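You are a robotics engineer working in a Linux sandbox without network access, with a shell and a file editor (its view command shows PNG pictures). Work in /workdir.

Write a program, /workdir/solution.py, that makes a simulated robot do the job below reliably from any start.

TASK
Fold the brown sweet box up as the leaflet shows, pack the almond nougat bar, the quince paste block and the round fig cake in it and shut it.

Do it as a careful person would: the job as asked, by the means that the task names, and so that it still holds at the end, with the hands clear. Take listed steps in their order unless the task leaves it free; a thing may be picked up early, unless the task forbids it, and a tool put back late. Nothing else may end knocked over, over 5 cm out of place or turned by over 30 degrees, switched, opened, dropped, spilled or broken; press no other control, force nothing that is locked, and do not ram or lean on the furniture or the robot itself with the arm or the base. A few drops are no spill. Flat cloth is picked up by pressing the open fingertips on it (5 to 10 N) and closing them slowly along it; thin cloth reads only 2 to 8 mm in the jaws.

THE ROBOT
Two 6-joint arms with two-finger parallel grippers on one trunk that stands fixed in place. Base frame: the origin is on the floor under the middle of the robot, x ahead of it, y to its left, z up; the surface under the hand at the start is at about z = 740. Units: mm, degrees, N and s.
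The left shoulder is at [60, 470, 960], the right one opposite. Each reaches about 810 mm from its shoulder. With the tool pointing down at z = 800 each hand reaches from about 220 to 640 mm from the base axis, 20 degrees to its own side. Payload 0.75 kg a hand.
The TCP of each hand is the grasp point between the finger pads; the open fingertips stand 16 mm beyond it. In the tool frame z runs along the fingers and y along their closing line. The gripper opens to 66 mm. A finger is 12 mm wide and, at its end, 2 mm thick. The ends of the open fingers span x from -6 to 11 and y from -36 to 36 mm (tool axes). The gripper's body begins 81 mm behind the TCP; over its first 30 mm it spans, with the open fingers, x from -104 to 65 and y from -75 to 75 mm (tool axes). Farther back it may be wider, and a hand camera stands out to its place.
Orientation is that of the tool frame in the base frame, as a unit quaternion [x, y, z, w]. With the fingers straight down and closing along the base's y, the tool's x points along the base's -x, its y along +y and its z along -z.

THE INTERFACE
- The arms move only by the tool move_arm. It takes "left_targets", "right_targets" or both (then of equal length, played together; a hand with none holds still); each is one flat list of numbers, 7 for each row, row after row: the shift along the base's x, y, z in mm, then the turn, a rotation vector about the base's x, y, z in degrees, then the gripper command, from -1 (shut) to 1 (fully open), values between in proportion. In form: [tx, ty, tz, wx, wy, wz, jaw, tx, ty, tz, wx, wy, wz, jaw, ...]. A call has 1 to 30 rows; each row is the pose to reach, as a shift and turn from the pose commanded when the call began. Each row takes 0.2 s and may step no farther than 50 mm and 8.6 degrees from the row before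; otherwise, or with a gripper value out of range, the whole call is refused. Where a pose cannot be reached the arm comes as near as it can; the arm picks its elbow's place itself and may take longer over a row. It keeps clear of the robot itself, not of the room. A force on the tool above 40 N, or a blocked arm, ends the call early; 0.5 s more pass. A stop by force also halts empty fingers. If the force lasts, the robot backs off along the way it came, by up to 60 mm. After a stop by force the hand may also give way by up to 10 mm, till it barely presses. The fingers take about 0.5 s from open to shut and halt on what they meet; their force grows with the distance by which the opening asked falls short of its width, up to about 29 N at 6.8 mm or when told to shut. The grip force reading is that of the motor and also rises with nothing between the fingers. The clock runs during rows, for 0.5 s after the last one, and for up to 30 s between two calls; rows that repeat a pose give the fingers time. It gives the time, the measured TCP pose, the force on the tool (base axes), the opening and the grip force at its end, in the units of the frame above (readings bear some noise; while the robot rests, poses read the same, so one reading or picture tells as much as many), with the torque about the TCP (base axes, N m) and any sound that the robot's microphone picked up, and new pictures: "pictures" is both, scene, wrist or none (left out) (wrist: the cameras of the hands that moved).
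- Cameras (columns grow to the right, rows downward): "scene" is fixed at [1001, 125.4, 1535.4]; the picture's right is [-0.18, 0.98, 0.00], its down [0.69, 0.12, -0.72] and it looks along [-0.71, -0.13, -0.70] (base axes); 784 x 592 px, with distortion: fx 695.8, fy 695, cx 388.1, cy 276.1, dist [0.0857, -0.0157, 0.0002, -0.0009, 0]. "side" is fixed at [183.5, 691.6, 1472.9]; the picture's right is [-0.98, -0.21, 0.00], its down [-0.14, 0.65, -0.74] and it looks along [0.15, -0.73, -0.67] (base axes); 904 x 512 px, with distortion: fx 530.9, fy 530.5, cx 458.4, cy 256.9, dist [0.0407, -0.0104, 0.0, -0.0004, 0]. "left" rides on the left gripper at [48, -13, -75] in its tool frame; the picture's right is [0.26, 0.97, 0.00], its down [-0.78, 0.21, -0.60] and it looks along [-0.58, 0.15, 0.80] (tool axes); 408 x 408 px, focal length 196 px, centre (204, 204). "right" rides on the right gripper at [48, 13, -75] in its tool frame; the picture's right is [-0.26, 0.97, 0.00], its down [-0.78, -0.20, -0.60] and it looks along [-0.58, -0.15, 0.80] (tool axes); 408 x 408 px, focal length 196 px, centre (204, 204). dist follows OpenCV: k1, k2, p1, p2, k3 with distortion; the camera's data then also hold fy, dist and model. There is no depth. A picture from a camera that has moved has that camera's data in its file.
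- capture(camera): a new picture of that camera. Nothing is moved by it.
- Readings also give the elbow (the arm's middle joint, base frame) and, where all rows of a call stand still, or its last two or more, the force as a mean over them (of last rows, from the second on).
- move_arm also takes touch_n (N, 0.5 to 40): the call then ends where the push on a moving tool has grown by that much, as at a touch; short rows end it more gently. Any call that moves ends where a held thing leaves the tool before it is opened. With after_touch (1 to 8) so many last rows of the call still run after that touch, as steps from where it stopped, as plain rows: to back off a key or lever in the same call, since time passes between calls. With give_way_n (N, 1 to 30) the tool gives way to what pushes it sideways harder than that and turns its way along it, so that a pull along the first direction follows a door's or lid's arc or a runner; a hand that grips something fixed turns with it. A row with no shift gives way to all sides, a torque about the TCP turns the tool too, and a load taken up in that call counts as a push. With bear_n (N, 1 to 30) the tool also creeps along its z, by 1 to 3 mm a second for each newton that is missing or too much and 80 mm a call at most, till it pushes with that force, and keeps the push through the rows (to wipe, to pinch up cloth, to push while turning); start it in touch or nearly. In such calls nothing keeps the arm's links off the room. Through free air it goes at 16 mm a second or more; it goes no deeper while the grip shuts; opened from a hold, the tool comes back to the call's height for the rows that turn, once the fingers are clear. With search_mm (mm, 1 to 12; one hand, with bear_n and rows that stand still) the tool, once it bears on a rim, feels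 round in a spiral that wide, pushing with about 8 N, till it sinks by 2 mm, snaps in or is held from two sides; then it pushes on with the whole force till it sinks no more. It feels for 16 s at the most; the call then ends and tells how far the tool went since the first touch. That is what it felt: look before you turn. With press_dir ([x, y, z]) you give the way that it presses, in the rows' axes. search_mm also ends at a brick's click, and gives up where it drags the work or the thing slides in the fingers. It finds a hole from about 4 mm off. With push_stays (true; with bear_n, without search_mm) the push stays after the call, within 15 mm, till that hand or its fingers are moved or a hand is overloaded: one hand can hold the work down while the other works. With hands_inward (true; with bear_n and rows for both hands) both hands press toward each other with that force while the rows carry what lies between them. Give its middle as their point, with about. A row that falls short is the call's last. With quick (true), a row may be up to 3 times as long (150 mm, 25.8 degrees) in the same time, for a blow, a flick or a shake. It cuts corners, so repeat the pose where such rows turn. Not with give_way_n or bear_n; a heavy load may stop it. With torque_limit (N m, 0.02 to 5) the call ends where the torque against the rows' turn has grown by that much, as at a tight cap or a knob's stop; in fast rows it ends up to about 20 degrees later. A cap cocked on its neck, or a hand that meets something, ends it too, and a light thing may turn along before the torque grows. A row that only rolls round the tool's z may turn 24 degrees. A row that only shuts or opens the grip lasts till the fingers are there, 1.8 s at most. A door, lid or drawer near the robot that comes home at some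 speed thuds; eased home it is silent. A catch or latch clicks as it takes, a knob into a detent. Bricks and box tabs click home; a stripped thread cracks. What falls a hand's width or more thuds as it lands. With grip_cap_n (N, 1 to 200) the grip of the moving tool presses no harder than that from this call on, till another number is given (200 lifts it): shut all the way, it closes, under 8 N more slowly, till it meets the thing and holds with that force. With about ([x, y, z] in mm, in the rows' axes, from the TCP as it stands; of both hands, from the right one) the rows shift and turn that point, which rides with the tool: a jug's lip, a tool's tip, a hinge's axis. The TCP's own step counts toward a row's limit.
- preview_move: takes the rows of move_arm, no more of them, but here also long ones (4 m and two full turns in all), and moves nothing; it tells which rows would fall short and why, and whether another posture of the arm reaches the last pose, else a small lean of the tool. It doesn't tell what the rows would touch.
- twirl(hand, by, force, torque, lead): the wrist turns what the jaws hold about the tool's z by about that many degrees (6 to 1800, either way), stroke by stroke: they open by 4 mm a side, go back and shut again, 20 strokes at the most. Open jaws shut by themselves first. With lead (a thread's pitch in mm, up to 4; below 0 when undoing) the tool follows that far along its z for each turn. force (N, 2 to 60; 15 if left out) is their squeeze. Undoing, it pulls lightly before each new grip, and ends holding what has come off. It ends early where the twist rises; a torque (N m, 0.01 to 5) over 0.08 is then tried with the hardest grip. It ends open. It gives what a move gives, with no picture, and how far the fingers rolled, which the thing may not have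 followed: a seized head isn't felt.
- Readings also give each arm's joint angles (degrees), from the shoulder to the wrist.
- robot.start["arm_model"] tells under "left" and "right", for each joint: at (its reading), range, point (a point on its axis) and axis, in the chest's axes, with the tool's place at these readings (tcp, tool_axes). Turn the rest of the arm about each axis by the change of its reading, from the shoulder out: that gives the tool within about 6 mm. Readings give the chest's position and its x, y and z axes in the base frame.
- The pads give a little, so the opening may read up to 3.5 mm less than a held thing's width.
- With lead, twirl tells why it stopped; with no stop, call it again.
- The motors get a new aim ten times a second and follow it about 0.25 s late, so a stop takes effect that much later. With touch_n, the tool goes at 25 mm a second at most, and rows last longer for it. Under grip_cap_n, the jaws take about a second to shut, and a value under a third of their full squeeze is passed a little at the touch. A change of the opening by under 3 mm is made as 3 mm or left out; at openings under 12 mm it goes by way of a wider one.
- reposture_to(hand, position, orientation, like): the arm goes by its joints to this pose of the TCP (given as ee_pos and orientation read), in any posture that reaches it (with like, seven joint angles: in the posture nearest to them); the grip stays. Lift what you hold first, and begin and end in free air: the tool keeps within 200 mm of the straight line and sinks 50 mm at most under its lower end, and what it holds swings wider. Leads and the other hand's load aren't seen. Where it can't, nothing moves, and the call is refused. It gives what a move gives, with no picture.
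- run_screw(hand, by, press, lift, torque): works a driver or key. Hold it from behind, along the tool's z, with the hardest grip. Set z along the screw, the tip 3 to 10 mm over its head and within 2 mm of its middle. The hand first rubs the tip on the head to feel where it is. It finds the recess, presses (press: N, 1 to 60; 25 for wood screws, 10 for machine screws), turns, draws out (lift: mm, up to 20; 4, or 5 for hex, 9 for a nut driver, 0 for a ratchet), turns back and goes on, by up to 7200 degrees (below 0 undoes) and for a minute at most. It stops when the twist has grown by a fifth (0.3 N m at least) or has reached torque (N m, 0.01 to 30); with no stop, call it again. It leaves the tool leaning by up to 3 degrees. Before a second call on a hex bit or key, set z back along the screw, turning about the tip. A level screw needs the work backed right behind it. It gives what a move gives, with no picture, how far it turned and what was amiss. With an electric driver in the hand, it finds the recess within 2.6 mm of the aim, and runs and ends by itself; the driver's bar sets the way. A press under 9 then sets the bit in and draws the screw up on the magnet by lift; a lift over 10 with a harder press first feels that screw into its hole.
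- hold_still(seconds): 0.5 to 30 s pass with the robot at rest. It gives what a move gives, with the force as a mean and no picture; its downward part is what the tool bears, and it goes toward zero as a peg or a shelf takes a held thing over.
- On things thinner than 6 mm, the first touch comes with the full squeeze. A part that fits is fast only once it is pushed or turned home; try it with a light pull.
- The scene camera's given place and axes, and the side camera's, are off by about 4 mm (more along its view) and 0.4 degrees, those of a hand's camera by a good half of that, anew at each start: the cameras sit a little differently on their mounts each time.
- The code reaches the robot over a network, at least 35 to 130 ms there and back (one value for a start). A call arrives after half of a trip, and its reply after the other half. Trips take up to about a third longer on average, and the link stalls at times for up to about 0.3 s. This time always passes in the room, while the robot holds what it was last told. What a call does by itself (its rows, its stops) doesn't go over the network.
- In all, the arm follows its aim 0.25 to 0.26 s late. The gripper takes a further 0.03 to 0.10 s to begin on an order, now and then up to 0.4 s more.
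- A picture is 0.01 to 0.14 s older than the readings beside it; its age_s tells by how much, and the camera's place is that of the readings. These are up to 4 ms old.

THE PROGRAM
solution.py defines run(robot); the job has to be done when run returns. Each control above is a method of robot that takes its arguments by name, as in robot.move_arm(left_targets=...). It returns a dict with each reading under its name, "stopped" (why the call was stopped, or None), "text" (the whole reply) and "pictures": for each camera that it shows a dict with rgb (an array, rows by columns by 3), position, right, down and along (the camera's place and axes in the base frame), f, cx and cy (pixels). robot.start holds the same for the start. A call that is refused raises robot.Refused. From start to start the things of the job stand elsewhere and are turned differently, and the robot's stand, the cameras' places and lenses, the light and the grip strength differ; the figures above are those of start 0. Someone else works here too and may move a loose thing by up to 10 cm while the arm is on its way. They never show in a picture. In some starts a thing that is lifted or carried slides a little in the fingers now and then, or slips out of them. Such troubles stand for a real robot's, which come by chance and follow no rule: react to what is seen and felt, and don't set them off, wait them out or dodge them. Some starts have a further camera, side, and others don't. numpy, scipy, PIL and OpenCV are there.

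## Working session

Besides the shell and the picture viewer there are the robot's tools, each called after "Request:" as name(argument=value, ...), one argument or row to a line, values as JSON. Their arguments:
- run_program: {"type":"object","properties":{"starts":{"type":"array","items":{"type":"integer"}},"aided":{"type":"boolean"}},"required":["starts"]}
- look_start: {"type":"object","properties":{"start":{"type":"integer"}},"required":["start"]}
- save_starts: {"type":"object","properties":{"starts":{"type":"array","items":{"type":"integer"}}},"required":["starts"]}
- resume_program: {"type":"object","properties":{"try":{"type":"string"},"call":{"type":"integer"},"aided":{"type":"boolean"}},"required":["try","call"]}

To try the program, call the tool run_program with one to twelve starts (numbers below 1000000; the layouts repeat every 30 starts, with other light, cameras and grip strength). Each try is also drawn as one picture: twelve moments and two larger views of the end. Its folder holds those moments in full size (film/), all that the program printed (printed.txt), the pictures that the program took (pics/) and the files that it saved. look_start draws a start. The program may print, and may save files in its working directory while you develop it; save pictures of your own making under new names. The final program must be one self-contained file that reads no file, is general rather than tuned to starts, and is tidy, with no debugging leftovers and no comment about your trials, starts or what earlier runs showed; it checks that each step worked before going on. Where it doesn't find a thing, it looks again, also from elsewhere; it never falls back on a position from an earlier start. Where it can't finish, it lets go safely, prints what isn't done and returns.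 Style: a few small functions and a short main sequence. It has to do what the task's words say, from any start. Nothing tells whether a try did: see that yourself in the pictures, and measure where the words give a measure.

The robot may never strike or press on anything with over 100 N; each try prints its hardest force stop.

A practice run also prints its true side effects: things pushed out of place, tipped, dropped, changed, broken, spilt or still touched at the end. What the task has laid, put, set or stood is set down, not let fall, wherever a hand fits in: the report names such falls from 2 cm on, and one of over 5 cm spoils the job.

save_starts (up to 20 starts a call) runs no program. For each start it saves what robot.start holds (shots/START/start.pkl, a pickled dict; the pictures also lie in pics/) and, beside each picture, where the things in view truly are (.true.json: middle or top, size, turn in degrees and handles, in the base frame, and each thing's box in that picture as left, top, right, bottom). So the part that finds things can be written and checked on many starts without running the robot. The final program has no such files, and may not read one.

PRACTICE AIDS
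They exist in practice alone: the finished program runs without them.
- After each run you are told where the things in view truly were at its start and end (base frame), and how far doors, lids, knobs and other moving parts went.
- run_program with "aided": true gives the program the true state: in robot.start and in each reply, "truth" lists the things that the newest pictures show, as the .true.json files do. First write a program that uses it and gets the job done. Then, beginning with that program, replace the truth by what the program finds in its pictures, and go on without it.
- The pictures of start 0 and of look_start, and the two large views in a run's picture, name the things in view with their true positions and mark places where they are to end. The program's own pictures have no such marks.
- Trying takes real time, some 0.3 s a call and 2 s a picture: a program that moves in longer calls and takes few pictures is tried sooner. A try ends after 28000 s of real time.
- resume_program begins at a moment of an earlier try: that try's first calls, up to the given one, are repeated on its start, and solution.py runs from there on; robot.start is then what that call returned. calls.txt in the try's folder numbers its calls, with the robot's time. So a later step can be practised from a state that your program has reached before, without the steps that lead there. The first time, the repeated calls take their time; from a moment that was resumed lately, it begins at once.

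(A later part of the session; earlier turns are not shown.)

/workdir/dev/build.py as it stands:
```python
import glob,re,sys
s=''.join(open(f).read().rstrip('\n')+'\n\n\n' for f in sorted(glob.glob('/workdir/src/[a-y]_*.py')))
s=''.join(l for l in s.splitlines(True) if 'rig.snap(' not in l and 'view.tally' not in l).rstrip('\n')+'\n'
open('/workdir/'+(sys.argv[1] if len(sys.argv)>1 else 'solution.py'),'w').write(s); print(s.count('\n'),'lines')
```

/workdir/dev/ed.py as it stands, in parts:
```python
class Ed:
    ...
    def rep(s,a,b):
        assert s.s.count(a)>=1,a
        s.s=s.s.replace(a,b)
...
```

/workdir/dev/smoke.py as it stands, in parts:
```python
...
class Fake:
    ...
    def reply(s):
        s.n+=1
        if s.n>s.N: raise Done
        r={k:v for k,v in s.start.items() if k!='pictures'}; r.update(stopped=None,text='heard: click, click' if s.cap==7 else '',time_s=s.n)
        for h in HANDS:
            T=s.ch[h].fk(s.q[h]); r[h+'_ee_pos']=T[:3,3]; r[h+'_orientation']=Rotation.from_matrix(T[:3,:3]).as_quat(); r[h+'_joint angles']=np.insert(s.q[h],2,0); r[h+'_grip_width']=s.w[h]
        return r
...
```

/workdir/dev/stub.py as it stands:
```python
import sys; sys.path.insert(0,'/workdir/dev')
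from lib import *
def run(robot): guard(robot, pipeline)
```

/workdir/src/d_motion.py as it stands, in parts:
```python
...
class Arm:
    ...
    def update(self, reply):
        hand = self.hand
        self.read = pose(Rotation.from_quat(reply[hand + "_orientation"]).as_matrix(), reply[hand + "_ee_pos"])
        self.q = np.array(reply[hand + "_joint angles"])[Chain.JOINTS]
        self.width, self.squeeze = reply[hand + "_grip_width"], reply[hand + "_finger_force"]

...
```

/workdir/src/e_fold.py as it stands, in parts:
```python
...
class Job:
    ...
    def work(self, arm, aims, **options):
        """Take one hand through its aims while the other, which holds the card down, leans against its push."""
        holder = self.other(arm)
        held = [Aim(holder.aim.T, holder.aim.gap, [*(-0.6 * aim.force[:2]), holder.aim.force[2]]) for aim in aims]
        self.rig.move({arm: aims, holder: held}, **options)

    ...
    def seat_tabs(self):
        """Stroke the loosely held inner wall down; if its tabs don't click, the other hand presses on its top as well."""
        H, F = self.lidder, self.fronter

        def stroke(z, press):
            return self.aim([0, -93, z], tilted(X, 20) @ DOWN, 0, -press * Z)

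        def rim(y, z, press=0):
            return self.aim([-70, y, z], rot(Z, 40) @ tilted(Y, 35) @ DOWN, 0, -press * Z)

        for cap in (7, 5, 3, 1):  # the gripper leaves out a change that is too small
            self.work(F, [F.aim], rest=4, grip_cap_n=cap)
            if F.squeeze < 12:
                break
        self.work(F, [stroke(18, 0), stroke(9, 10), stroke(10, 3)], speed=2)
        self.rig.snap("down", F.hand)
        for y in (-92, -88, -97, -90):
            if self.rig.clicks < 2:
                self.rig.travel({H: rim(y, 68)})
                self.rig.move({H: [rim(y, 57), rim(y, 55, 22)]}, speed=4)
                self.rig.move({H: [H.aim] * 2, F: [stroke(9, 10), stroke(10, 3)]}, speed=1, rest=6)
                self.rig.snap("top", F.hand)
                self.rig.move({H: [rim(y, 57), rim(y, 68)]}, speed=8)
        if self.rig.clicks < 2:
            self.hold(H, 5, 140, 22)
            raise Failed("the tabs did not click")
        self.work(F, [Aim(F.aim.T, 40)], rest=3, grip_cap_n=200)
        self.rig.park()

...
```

```bash
cd /workdir && python - <<'E'
import sys; sys.path.insert(0,'dev')
from ed import Ed
with Ed('src/d_motion.py') as e:
    e.rep('''self.width, self.squeeze = reply[hand + "_grip_width"], reply[hand + "_finger_force"]''','''self.width = reply[hand + "_grip_width"]''')
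with Ed('src/e_fold.py') as e:
    e.rep('''        for cap in (7, 5, 3, 1):  # the gripper leaves out a change that is too small
            self.work(F, [F.aim], rest=4, grip_cap_n=cap)
            if F.squeeze < 12:
                break
''','''        self.work(F, [F.aim], rest=4, grip_cap_n=7)
''')
E
cat src/a_geom.py src/b_model.py src/c_vision.py
```

```text
from contextlib import suppress
from itertools import product, takewhile

import cv2
import numpy as np
from scipy.ndimage import gaussian_filter1d, map_coordinates, minimum_filter1d
from scipy.spatial.transform import Rotation

# ------------------------------------------------------------------ geometry (mm, degrees)

X, Y, Z = np.eye(3)
TABLE = 740.0
HANDS = ("left", "right")


def unit(v):
    return np.asarray(v, float) / np.linalg.norm(v)


def rot(axis, degrees):
    return cv2.Rodrigues(unit(axis) * np.radians(degrees))[0]


def from_rotvec(degrees):
    return cv2.Rodrigues(np.radians(np.asarray(degrees, float)))[0]


def rotvec(R):
    return Rotation.from_matrix(R).as_rotvec(degrees=True)


def pose(R=np.eye(3), p=(0, 0, 0)):
    T = np.eye(4)
    T[:3, :3], T[:3, 3] = R, p
    return T


def inv(T):
    return pose(T[:3, :3].T, -T[:3, 3] @ T[:3, :3])


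def turn_about(point, axis, degrees):
    R = rot(axis, degrees)
    return pose(R, point - R @ point)


def apply(T, points):
    return np.asarray(points, float) @ T[:3, :3].T + T[:3, 3]


def nudged(T, step):
    """T shifted by step[:3] and turned about its own origin by step[3:], in base axes."""
    return pose(from_rotvec(step[3:]) @ T[:3, :3], T[:3, 3] + step[:3])


def step_between(A, B):
    return np.r_[B[:3, 3] - A[:3, 3], rotvec(B[:3, :3] @ A[:3, :3].T)]


def in_polygon(polygon, points):
    x, y = points[:, 0, None], points[:, 1, None]
    a = np.asarray(polygon, float)
    b = np.roll(a, -1, 0)
    across = a[:, 0] + (y - a[:, 1]) * (b[:, 0] - a[:, 0]) / (b[:, 1] - a[:, 1] + 1e-9)
    return (((a[:, 1] > y) != (b[:, 1] > y)) & (x < across)).sum(1) % 2 == 1


class Chain:
    """The kinematics of one arm."""

    JOINTS = [0, 1, 3, 4, 5, 6]

    def __init__(self, start, hand):
        model, chest = start["arm_model"][hand], np.array(start["chest position"])
        self.at, self.limits, points, axes = (
            np.array(model[key])[self.JOINTS] for key in ("at", "range", "point", "axis"))
        self.points, self.axes = points + chest, np.array([unit(a) for a in axes])
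        axes = Rotation.from_matrix(np.array(model["tool_axes"]).T).as_matrix()
        self.tool = pose(axes, np.array(model["tcp"]) + chest)

    def links(self, q):
        """The tool's pose, and a point on each joint's axis with that axis."""
        T, points, axes = np.eye(4), [], []
        for point, axis, turn in zip(self.points, self.axes, q - self.at):
            points.append(apply(T, point))
            axes.append(T[:3, :3] @ axis)
            T = T @ turn_about(point, axis, turn)
        return T @ self.tool, np.array(points), np.array(axes)

    def fk(self, q):
        return self.links(q)[0]

    def jacobian(self, q):
        T, points, axes = self.links(q)
        return T, np.vstack([np.radians(np.cross(axes, T[:3, 3] - points)).T, axes.T])

    def ik(self, T, q):
        """The joint angles near q that give the pose T, or None."""
        q = np.array(q, float)
        for _ in range(40):
            here, J = self.jacobian(q)
            miss = step_between(here, T)
            if np.abs(miss).max() < 0.02:
                return q
            step = np.linalg.solve(J.T @ J + 1e-3 * np.eye(6), J.T @ miss)
            q += step * min(1, 20 / np.abs(step).max())
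        return None

    def torques(self, q, point, force):
        """The joint torques (N m) that exert a force at a point of the tool."""
        T, points, axes = self.links(q)
        return (np.cross(apply(T, point) - points, force) * axes).sum(1) / 1000

    def weight(self, q):
        """The joint torques (N m) from the arm's own weight."""
        T, points, axes = self.links(q)
        middles = [points[0], points[[1, 2]].mean(0), points[[2, 4]].mean(0), points[3],
                   points[[4, 5]].mean(0), apply(T, [-8, 0, -100])]
        loads = np.triu(np.tile([0, 7.8, 7.4, 0, 1.5, 6.4], (6, 1)))
        return (np.cross(loads @ middles - loads.sum(1)[:, None] * points, -Z) * axes).sum(1) / 1000

    def margin(self, q):
        return min((q - self.limits[:, 0]).min(), (self.limits[:, 1] - q).min())


# ------------------------------------------------------------------ the blank
# Box frame: origin in the middle of the bottom panel, Y toward the lid, Z up.

CARD = 3.0


def both_sides(half):
    return half + [(-x, y) for x, y in half[::-1]]


def mirrored(outline, sx, sy=1):
    return [(sx * x, sy * y) for x, y in outline][::sx * sy]


def blank_panels():
    """name: (parent, point on the crease, crease axis, outline lying flat, anticlockwise)."""
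    ear = [(94.5, 93), (142.5, 93), (142.5, 136), (133, 153.3), (94.5, 153.3)]
    wing = [(87, 153), (100.5, 158.5), (114.5, 174), (131.5, 205), (131.5, 308), (87, 326)]
    inner = [(33, -208.5), (35, -211.5), (65, -211.5), (67, -208.5), (85.5, -208.5), (88, -156.5)]
    side = [(91.5, -93), (144.5, -93), (144.5, 93), (91.5, 93)]
    panels = {
        "base": (None, 0 * X, X, both_sides([(91.5, -96.5), (91.5, 96.5)])),
        "front": ("base", -96.5 * Y, -X, both_sides([(91.5, -149.5), (91.5, -96.5)])),
        "top": ("front", -149.5 * Y, -X, both_sides([(88, -156.5), (88, -149.5)])),
        "inner": ("top", -156.5 * Y, -X, both_sides(inner)),
        "back": ("base", 96.5 * Y, X, both_sides([(91.5, 96.5), (91.5, 149.5)])),
        "lid": ("back", 149.5 * Y, X, both_sides([(87, 149.5), (87, 332.5)])),
        "flap": ("lid", 332.5 * Y, X, both_sides([(82, 332.5), (70.5, 376.5)])),
    }
    for s, tag in ((1, "R"), (-1, "L")):
        panels["side" + tag] = ("base", s * 91.5 * X, -s * Y, mirrored(side, s))
        panels["earF" + tag] = ("side" + tag, -93 * Y, -X, mirrored(ear, s, -1))
        panels["earB" + tag] = ("side" + tag, 93 * Y, X, mirrored(ear, s))
        panels["wing" + tag] = ("lid", s * 87 * X, -s * Y, mirrored(wing, s))
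    return panels


PANELS = blank_panels()
NAMES = list(PANELS)
FOLDS = NAMES[1:]


def panel_frames(box, angles):
    """For each panel, the map from flat-blank coordinates to the base frame."""
    frames = {"base": box}
    for name in FOLDS:
        parent, point, axis, _ = PANELS[name]
        frames[name] = frames[parent] @ turn_about(point, axis, angles.get(name, 0))
    return frames


def carried_by(fold, name):
    return name is not None and (name == fold or carried_by(fold, PANELS[name][0]))


CUT, SLIT, CREASE = range(3)


def blank_marks(spacing=5):
    """Points along the cuts, slits and creases: rows of x, y, outward normal, kind, panel."""
    def on_card(p):
        return any(in_polygon(panel[3], p[None])[0] for panel in PANELS.values())

    marks = [(s * x, -91.2, 0, 1, SLIT, 0) for s in (1, -1) for x in range(35, 66, 4)]
    for index, (name, (parent, point, axis, outline)) in enumerate(PANELS.items()):
        corners = np.array(outline, float)
        for a, b in zip(corners, np.roll(corners, -1, 0)):
            normal, count = unit([b[1] - a[1], a[0] - b[0]]), int(np.linalg.norm(b - a) / spacing)
            for p in a + np.outer((np.arange(count) + 0.5) / max(count, 1), b - a):
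                if not on_card(p + 0.5 * normal):
                    marks.append((*p, *normal, CUT, index))
                    if name.startswith("ear") and on_card(p + 6 * normal):
                        marks.append((*(p + 1.5 * normal), *normal, SLIT, index))
                elif parent and abs((p - point[:2]) @ normal) < 0.1:
                    marks.append((*p, *normal, CREASE, index))
    return np.array(marks)


MARKS = blank_marks()
CARRIES = np.array([[carried_by(fold, name) for fold in FOLDS] for name in NAMES])


def outlines(frames):
    return [apply(frames[name], [(x, y, 0) for x, y in PANELS[name][3]]) for name in NAMES]


def outside(panel, radius, off=0, **angles):
    """A point outside a panel's middle line, in the box frame, so far from its crease."""
    return apply(panel_frames(np.eye(4), angles)[panel], PANELS[panel][1] + [0, radius, -CARD / 2 - off])


# ------------------------------------------------------------------ seeing


def camera_pose(picture):
    axes = np.array([picture["right"], picture["down"], picture["along"]]).T
    return pose(Rotation.from_matrix(axes).as_matrix(), picture["position"])


def project(picture, camera, points):
    q = (points - camera[:3, 3]) @ camera[:3, :3]
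    depth = np.maximum(q[..., 2], 5)
    x, y = q[..., 0] / depth, q[..., 1] / depth
    if "dist" in picture:
        k1, k2, p1, p2, k3 = picture["dist"]
        r = np.minimum(x * x + y * y, 1.5)
        bend = 1 + k1 * r + k2 * r * r + k3 * r ** 3
        x, y = (x * bend + 2 * p1 * x * y + p2 * (r + 2 * x * x),
                y * bend + p1 * (r + 2 * y * y) + 2 * p2 * x * y)
    return np.stack([picture["f"] * x + picture["cx"],
                     picture.get("fy", picture["f"]) * y + picture["cy"]], -1)


def first_hit(frames, eye, points):
    """How far along each ray (0 at the eye, 1 at the point) card is first met, and which panel."""
    reach, which = np.full(len(points), np.inf), np.full(len(points), -1)
    for index, name in enumerate(NAMES):
        back = inv(frames[name])
        e, d = apply(back, eye), (points - eye) @ back[:3, :3].T
        t = (np.sign(e[2]) * CARD / 2 - e[2]) / (d[:, 2] + 1e-9)
        hit = (t > 0) & (t < reach) & in_polygon(PANELS[name][3], e + t[:, None] * d)
        reach[hit], which[hit] = t[hit], index
    return reach, which


def shadow(parts, eye, half, mm):
    """A map of the level plane round the origin, marking what convex parts hide of it from an eye."""
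    hidden = np.zeros((2 * half + 1,) * 2, np.float32)
    for part in parts:
        rays = part - eye
        flat = (eye - rays * eye[2] / np.minimum(rays[:, 2:], -10))[:, 1::-1] / mm + half
        cv2.fillConvexPoly(hidden, cv2.convexHull(np.int32(np.round(16 * flat))), 1, shift=4)
    return hidden


UNKNOWN, GREEN, BROWN, WHITE, ORANGE, PURPLE = range(6)
CARD_LIKES = np.float32([0, -1, 1, -0.5, 0, -1])


def colour_classes(red, yellow, value):
    """The colour of each pixel, from the logarithms of red over green and of green over blue."""
    cast = np.median([*yellow[(red < -0.17) & (value > 60)][::20], 0.12])  # as the green table shows it
    pale = 0.025 + 0.6 * np.clip(cast, 0.03, 0.25)
    reddish = (red > 0.08) & (yellow > 0) & ((yellow < 1.25 * red) | (red > 0.27))
    rules = {
        UNKNOWN: value < 40,
        GREEN: (red < -0.04) & (yellow > -0.05) & (yellow - red > 0.13),
        PURPLE: (red > 0.05) & (yellow < -0.15),
        WHITE: (yellow > -0.09) & (yellow < pale) & (red < pale + 0.06) & (value > 140),
        ORANGE: reddish & (value + 200 * red > 200) | (yellow > pale) & (value + 100 * red > 251),
        BROWN: (yellow > 0.8 * pale) & (yellow > red) & (red > 0.01),
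    }
    return np.select(list(rules.values()), list(rules)).astype(np.uint8)


class View:
    """One picture, with the arm's joint readings if its camera rides on a hand."""

    def __init__(self, name, picture, q=None):
        self.name, self.picture, self.q = name, picture, q
        self.read = camera_pose(picture)
        rgb = picture["rgb"].astype(np.float32)
        red, green, blue = np.moveaxis(np.log(rgb + 12), 2, 0)
        self.channels = red - green, green - blue, np.log(rgb.mean(2) + 10), rgb.max(2)
        self.colours = colour_classes(*(cv2.GaussianBlur(self.channels[k], (0, 0), 0.7) for k in (0, 1, 3)))

    def profiles(self, uv, normal, offsets):
        along = np.c_[-normal[:, 1], normal[:, 0]][:, None]
        line = uv[:, None] + offsets[:, None] * normal[:, None]
        lines = np.array([line + k * along for k in (-1.5, 0, 1.5)])
        return [map_coordinates(c, [lines[..., 1], lines[..., 0]], order=1, mode="nearest").mean(0)
                for c in self.channels]


def visible_marks(view, camera, frames, angles):
    """The marks that should show: their rows, places, pixels and outward normals in the picture."""
    eye, kind, panel = camera[:3, 3], MARKS[:, 4], MARKS[:, 5].astype(int)
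    F = np.array([frames[name] for name in NAMES])[panel]
    points = np.einsum("nij,nj->ni", F[:, :3, :2], MARKS[:, :2]) + F[:, :3, 3]
    outward, face = np.einsum("nij,nj->ni", F[:, :3, :2], MARKS[:, 2:4]), F[:, :3, 2]
    facing = np.sign(((eye - points) * face).sum(1))
    rim_shows = (kind == CUT) & (((eye - points) * outward).sum(1) > 0)
    points = points + face * (CARD / 2 * np.where(rim_shows, -facing, facing))[:, None]
    distance = np.linalg.norm(points - eye, axis=1)
    across = np.cross(np.cross(face, outward), points - eye)
    across *= (np.sign((across * outward).sum(1)) / (np.linalg.norm(across, axis=1) + 1e-9))[:, None]
    uv = project(view.picture, camera, points)
    normal = project(view.picture, camera, points + np.cross(face, outward)) - uv
    normal = np.c_[normal[:, 1], -normal[:, 0]] / (np.linalg.norm(normal, axis=1)[:, None] + 1e-9)
    normal *= np.sign(((project(view.picture, camera, points + across) - uv) * normal).sum(1))[:, None]
    size = np.array(view.channels[0].shape[::-1])
    shown = ((points - eye) @ camera[:3, 2] > 20) & (uv > 3).all(1) & (uv < size - 4).all(1)
    reach, which = first_hit(frames, eye, points)
    shown &= (reach > 1 - 4 / distance) | (which == panel)
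    pixel = (distance / view.picture["f"])[:, None]
    beyond = [first_hit(frames, eye, points + across * np.maximum(k * pixel, k))[1] for k in (2.5, 5)]
    bent = np.abs([0] + [angles[name] for name in FOLDS])[panel] > 8
    shown &= np.where(kind == CUT, (beyond[0] < 0) & (beyond[1] < 0), (facing > 0) & ~bent)
    return MARKS[shown], points[shown], uv[shown], normal[shown]


def find_marks(view, kind, uv, normal, span):
    """Search along each normal for its mark; gives which were found, and where."""
    offsets = np.arange(-span - 6, span + 6.1, 0.5)
    red, _, light, value = view.profiles(uv, normal, offsets)
    lit = minimum_filter1d(value, 13) > 55
    cut = -gaussian_filter1d(red, 2.5, order=1) * 6.3 / 0.06 * lit
    cut *= np.roll(red, 6, 1) > -0.03
    flanks = np.minimum(np.roll(red, 12, 1), np.roll(red, -12, 1)) > -0.02
    slit = gaussian_filter1d(light, 2.5, order=2) * 80 * flanks
    crease = gaussian_filter1d(light, 5, order=2) * 2400
    crease *= (minimum_filter1d(red, 25) > -0.02) & (minimum_filter1d(value, 25) > 70)
    score = np.choose(kind.astype(int)[:, None], [cut, slit, crease])[:, 12:-12]
    offsets = offsets[12:-12]
    best = (np.minimum(score, 4 + score / 20) * np.exp(-0.5 * (offsets / span) ** 2)).argmax(1)
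    inner, rows = np.clip(best, 1, len(offsets) - 2), np.arange(len(best))
    a, b, c = (score[rows, inner + k] for k in (-1, 0, 1))
    shift = offsets[inner] + np.clip(0.25 * (a - c) / (a - 2 * b + c - 1e-9), -1, 1)
    return (b > 1) & (best == inner), uv + shift[:, None] * normal


class World:
    """What is known of the box, the arms' joint errors and the cameras' mounts, with its spread."""

    SPREADS = {
        "box": [30, 30, 0.3, 0.05, 0.05, 8], "folds": [0.05] * len(FOLDS),
        "left joints": [1.5, 1.2, 1.5, 3, 3, 3.5], "right joints": [1.5, 1.2, 1.5, 3, 3, 3.5],
        "left foot": [1.5] * 3 + [0.2] * 3, "right foot": [1.5] * 3 + [0.2] * 3,
        "left": [2, 2, 2, 0.3, 0.3, 0.3], "right": [2, 2, 2, 0.3, 0.3, 0.3],
        "scene": [5, 5, 5, 0.4, 0.4, 0.4], "side": [5, 5, 5, 0.4, 0.4, 0.4],
        "left play": [0.7] * 3 + [0.15] * 3, "right play": [0.7] * 3 + [0.15] * 3,
    }

    def __init__(self, chains):
        self.chains = chains
        ends = np.cumsum([len(s) for s in self.SPREADS.values()])
        self.part = {k: np.arange(e - len(s), e) for (k, s), e in zip(self.SPREADS.items(), ends)}
        self.x = np.zeros(ends[-1])
        self.cov = np.diag(np.concatenate(list(self.SPREADS.values())) ** 2)

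    def __getitem__(self, key):
        return self.x[self.part[key]]

    def reset(self, index, value, spread):
        self.x[index] = value
        self.cov[index, :] = self.cov[:, index] = 0
        self.cov[index, index] = np.square(spread)

    def expect(self, **folds):
        """Give folds a new guess, each as (angle, spread)."""
        for name, (angle, spread) in folds.items():
            self.reset(self.part["folds"][FOLDS.index(name)], angle, spread)

    def loosen(self, shift, turn):
        index = self.part["box"][[0, 1, 5]]
        self.cov[index, index] += np.square([shift, shift, turn])

    @property
    def box(self):
        x = self["box"]
        return pose(from_rotvec([x[3], x[4], 0]) @ rot(Z, x[5]), x[:3])

    @property
    def angles(self):
        return dict(zip(FOLDS, self["folds"]))

    @property
    def frames(self):
        return panel_frames(self.box, self.angles)

    def correction(self, hand, q):
        """The map from where a hand is read to where it is."""
        chain = self.chains[hand]
        return self.foot(hand) @ chain.fk(q + self[hand + " joints"]) @ inv(chain.fk(q))

    def foot(self, hand):
        """How the arm as a whole stands off its nominal place."""
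        shoulder = pose(p=self.chains[hand].points[1])
        return nudged(shoulder, self[hand + " foot"]) @ inv(shoulder)

    def camera(self, view):
        mount = self[view.name]
        camera = view.read @ pose(from_rotvec(mount[3:]), mount[:3])
        if view.q is None:
            return camera
        return nudged(self.correction(view.name, view.q) @ camera, self[view.name + " play"])

    def slopes(self, view, camera, frames, points, panel, normal):
        """How each point's distance from its mark in the picture changes with the state."""
        uv = project(view.picture, camera, points)
        g = np.array([((project(view.picture, camera, points + 0.1 * a) - uv) * normal).sum(1) * 10
                      for a in (X, Y, Z)]).T

        def turning(point, axes):
            return np.radians(np.cross(points - point, g) @ np.transpose(axes))

        J = np.zeros((len(points), len(self.x)))
        J[:, self.part["box"]] = np.c_[g, turning(self["box"][:3], np.eye(3))]
        for k, name in enumerate(FOLDS):
            F, (_, point, axis, _) = frames[name], PANELS[name]
            J[:, self.part["folds"][k]] = turning(apply(F, point), F[:3, :3] @ axis) * CARRIES[panel, k]
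        J[:, self.part[view.name]] = -np.c_[g @ camera[:3, :3], turning(camera[:3, 3], camera[:3, :3].T)]
        if view.q is not None:
            J[:, self.part[view.name + " play"]] = -np.c_[g, turning(camera[:3, 3], np.eye(3))]
            _, pivots, axes = self.chains[view.name].links(view.q + self[view.name + " joints"])
            J[:, self.part[view.name + " foot"]] = -np.c_[g, turning(pivots[1], np.eye(3))]
            J[:, self.part[view.name + " joints"]] = -np.array(list(map(turning, pivots, axes))).T
        return J, uv

    def observe(self, views, rounds=7):
        """Fit the state to these pictures, narrowing the search round by round."""
        for hand in HANDS:
            self.reset(self.part[hand + " play"], 0, self.SPREADS[hand + " play"])
        prior, known, spread = self.x.copy(), np.linalg.inv(self.cov), self.cov
        for step in range(rounds):
            found, frames = [], self.frames
            for view in views:
                camera = self.camera(view)
                marks, points, uv, normal = visible_marks(view, camera, frames, self.angles)
                panel = marks[:, 5].astype(int)
                J, _ = self.slopes(view, camera, frames, points, panel, normal)
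                doubt = np.sqrt(np.einsum("ni,ij,nj->n", J, spread, J))
                span = np.clip(2.2 * doubt * 0.62 ** step, 2.5, 40)
                usable = span < np.array([99, 20, 9])[marks[:, 4].astype(int)]
                seen, where = np.zeros(len(span), bool), uv.copy()
                for low, high in ((0, 3), (3, 5), (5, 9), (9, 16), (16, 26), (26, 40)):
                    pick = usable & (span > low) & (span <= high)
                    if pick.any():
                        seen[pick], where[pick] = find_marks(view, marks[pick, 4], uv[pick], normal[pick], high)
                miss = ((uv - where) * normal).sum(1)
                found.append((J[seen], miss[seen], span[seen], marks[seen]))
                view.tally = marks, seen & (np.abs(miss) < 1.5), uv, where
            J, miss, span, marks = (np.concatenate(part) for part in zip(*found))
            move = np.zeros(len(self.x))
            for _ in range(6):
                weight = np.where(marks[:, 4] == CREASE, 0.3, 1) / (0.45 * span) ** 2
                weight /= 1 + ((miss + J @ move) / (0.25 * span)) ** 2
                H = known + J.T @ (J * weight[:, None])
                move = -np.linalg.solve(H, J.T @ (weight * miss) + known @ (self.x - prior))
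            self.x += move
        self.cov = np.linalg.inv(H)

    def overhead(self, view, middle, reach, mm):
        """The colours that a view shows on a level square round a point; rows go along x, columns along y."""
        steps = np.arange(-(reach // mm), reach // mm + 1) * mm
        grid = middle + np.stack(np.meshgrid(steps, steps, [0], indexing="ij"), -1)[:, :, 0]
        uv = project(view.picture, self.camera(view), grid).astype(np.float32)
        return cv2.remap(view.colours, np.clip(uv, -9, 9999), None, cv2.INTER_NEAREST)

    def match(self, views, parts, likes, middle, reach, yaws, mm):
        """Where near a point a thing's outline fits best: its place, its yaw, and the fit in the best view (1 at most).

        The thing is made of convex parts, and `likes` tells how much each colour speaks for it.
        A view that shows bare table at a place speaks against that place.
        """
        size = np.linalg.norm(np.vstack(parts), axis=1).max()
        rim, half = int((8 + size / 16) / mm), int((1.15 * size + 30) / mm)
        colours = [self.overhead(view, middle, reach + half * mm, mm) for view in views]
        bare = np.array([cv2.GaussianBlur(np.float32(c == GREEN), (0, 0), 6 / mm)[half:-half, half:-half] for c in colours])
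        eyes, best = [self.camera(view)[:3, 3] - middle for view in views], (-np.inf,)
        for yaw in yaws:
            fits = []
            for eye, evidence in zip(eyes, np.float32(likes)[colours]):
                inside = shadow([part @ rot(Z, yaw).T for part in parts], eye, half, mm)
                around = cv2.dilate(inside, cv2.getStructuringElement(cv2.MORPH_ELLIPSE, (2 * rim + 1,) * 2)) - inside
                shape = inside / inside.sum() - around / max(around.sum(), 1)
                fits.append(cv2.matchTemplate(evidence, shape / 2, cv2.TM_CCORR))
            total = cv2.GaussianBlur(sum(fit * fit * fit for fit in fits), (0, 0), 1) - (bare > 0.7).sum(0)
            cell = np.unravel_index(total.argmax(), total.shape)
            if total[cell] > best[0]:
                best = total[cell], middle + [*(np.array(cell) - reach // mm) * mm, 0], yaw, max(fit[cell] for fit in fits)
        return best[1:]

    def judge(self, views):
        """A function that tells how many more cells of card than of table these views show within the outline of a box."""
        middle = apply(self.box, 80 * Y)
        maps = [(CARD_LIKES[self.overhead(view, middle, 600, 2)], self.camera(view)[:3, 3] - middle) for view in views]

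        def support(box, angles):
            parts = [part - middle for part in outlines(panel_frames(box, angles))]
            return sum((evidence * shadow(parts, eye, 300, 2)).sum() for evidence, eye in maps)

        return support

    def gauge(self, views, folds):
        """Set each of these folds to the angle at which the box's outline fits the pictures best."""
        support = self.judge(views)
        for fold in folds:
            best = max(np.arange(-30 if fold.startswith("ear") else 0, 131, 2.5),
                       key=lambda angle: support(self.box, self.angles | {fold: angle}) - abs(angle - self.angles[fold]))
            self.expect(**{fold: (best, 3)})

    def locate_box(self, views, reach, turn):
        """Search round the box's last place, and move it as long as it fits clearly better elsewhere; gives the fit."""
        parts = outlines(panel_frames(np.eye(4), self.angles))
        middle = (np.vstack(parts).max(0) + np.vstack(parts).min(0)) / 2 * Y
        for _ in range(3):
            was, heading, support = apply(self.box, middle), self["box"][5], self.judge(views)
            place, yaw, fit = self.match(views, [part - middle for part in parts], CARD_LIKES, was, reach,
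                                         heading + np.arange(-turn, turn + 1, 3), 6)
            box = pose(rot(Z, yaw), place) @ pose(p=-middle)
            near = np.linalg.norm(place - was) < 10 and abs(yaw - heading) < 4
            if near or support(box, self.angles) < support(self.box, self.angles) + 1000:
                break
            self.x[self.part["box"][[0, 1, 5]]] = *box[:2, 3], yaw
            self.loosen(8, 2.5)
        return fit


class Sweet:
    """A sweet's shape and colours, and where it was last seen."""

    def __init__(self, name, size, likes, grip, spot):
        self.name, self.likes, self.grip, self.spot = name, likes, grip, np.array([*spot, 0])
        self.length, self.width, self.height = size
        self.round = self.length == self.width
        outline = [rot(Z, a)[:2, 0] for a in range(0, 360, 20)] if self.round else both_sides([(1, -1), (1, 1)])
        self.corners = np.array([(x, y, z) for x, y in outline for z in (-1, 1)]) * size / 2
        self.radius = np.linalg.norm(self.corners[0, :2])
        self.middle, self.yaw, self.lost = None, 0, True

    @property
    def pose(self):
        return pose(rot(Z, self.yaw), self.middle)

    def search(self, world, views, near, reach):
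        """Take its likeliest middle and yaw near a place; gives how well it fits there."""
        middle, yaw = np.array([*near[:2], TABLE + self.height / 2]), 0
        for span, turns, mm in ((reach, np.arange(0, 180, 15), 5), (16, np.arange(-15, 16, 2.5), 1)):
            middle, yaw, fit = world.match(views, [self.corners], self.likes, middle, span, [0] if self.round else yaw + turns, mm)
        self.middle, self.yaw, self.lost = middle, yaw, fit < 0.5
        return fit


class Tabletop:
    """A map of where the table is and of what stands on it, apart from the blank and the sweets."""

    MIDDLE, REACH, MM = np.array([450, 0, TABLE]), 800, 4

    def __init__(self, world, views, sweets):
        green = np.any([world.overhead(view, self.MIDDLE, self.REACH, self.MM) == GREEN for view in views], 0)
        green = cv2.morphologyEx(np.uint8(green), cv2.MORPH_CLOSE, np.ones((3, 3)))
        loose = np.zeros_like(green)
        for shape in outlines(world.frames) + [apply(sweet.pose, sweet.corners) for sweet in sweets]:
            cv2.fillConvexPoly(loose, cv2.convexHull(np.int32(np.c_[self.cells(shape)[::-1]])), 1)
        loose = cv2.dilate(loose, np.ones((17, 17)))
        green = cv2.morphologyEx(green, cv2.MORPH_OPEN, np.ones((5, 5)))
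        pieces = cv2.connectedComponents(green | loose)[1]
        green &= pieces == pieces[self.cells(world["box"])]
        self.top = cv2.fillConvexPoly(np.zeros_like(green), cv2.convexHull(cv2.findNonZero(green)), 1)
        free = self.top & (green | loose)
        self.room, self.depth = (cv2.distanceTransform(part, cv2.DIST_L2, 5) * self.MM for part in (free, self.top - free))

    def cells(self, points):
        offset = np.asarray(points)[..., :2] - self.MIDDLE[:2] + self.REACH
        return tuple(np.round(np.clip(offset, 0, 2 * self.REACH) / self.MM).astype(int).T)

    def edge(self, y):
        """The x at which the table begins."""
        return self.MIDDLE[0] - self.REACH + self.MM * self.top[:, self.cells([0, y])[1]].argmax()
```

```bash
cd /workdir && python - <<'E'
s=open('src/a_geom.py').read()
doc='''"""Folds a flat card blank into a sweet box, packs three sweets in it and shuts its lid.

A model of the blank is fitted to the pictures. That tells where the box lies, how its folds stand
and how far each arm is off its readings. One hand holds the card down while the other bends a
crease far enough that it springs back to square. Every step is checked, and tried again if need be.
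"""

'''
if not s.startswith('"""'): open('src/a_geom.py','w').write(doc+s)
E
cp dev/stub.py solution.py; python dev/smoke.py 2>&1 | tail -1; python dev/t_dry.py 0,0 0 9 | grep -E "dry ok|FAILED|Error"; python dev/build.py && python dev/smoke.py | tail -2; python -m pyflakes solution.py 2>&1 | head; awk 'length>140' solution.py | wc -l
```

```text
smoke ok 71
dry ok 497
dry ok 482
1375 lines
smoke ok 71
python3.13: No module named pyflakes
1
```

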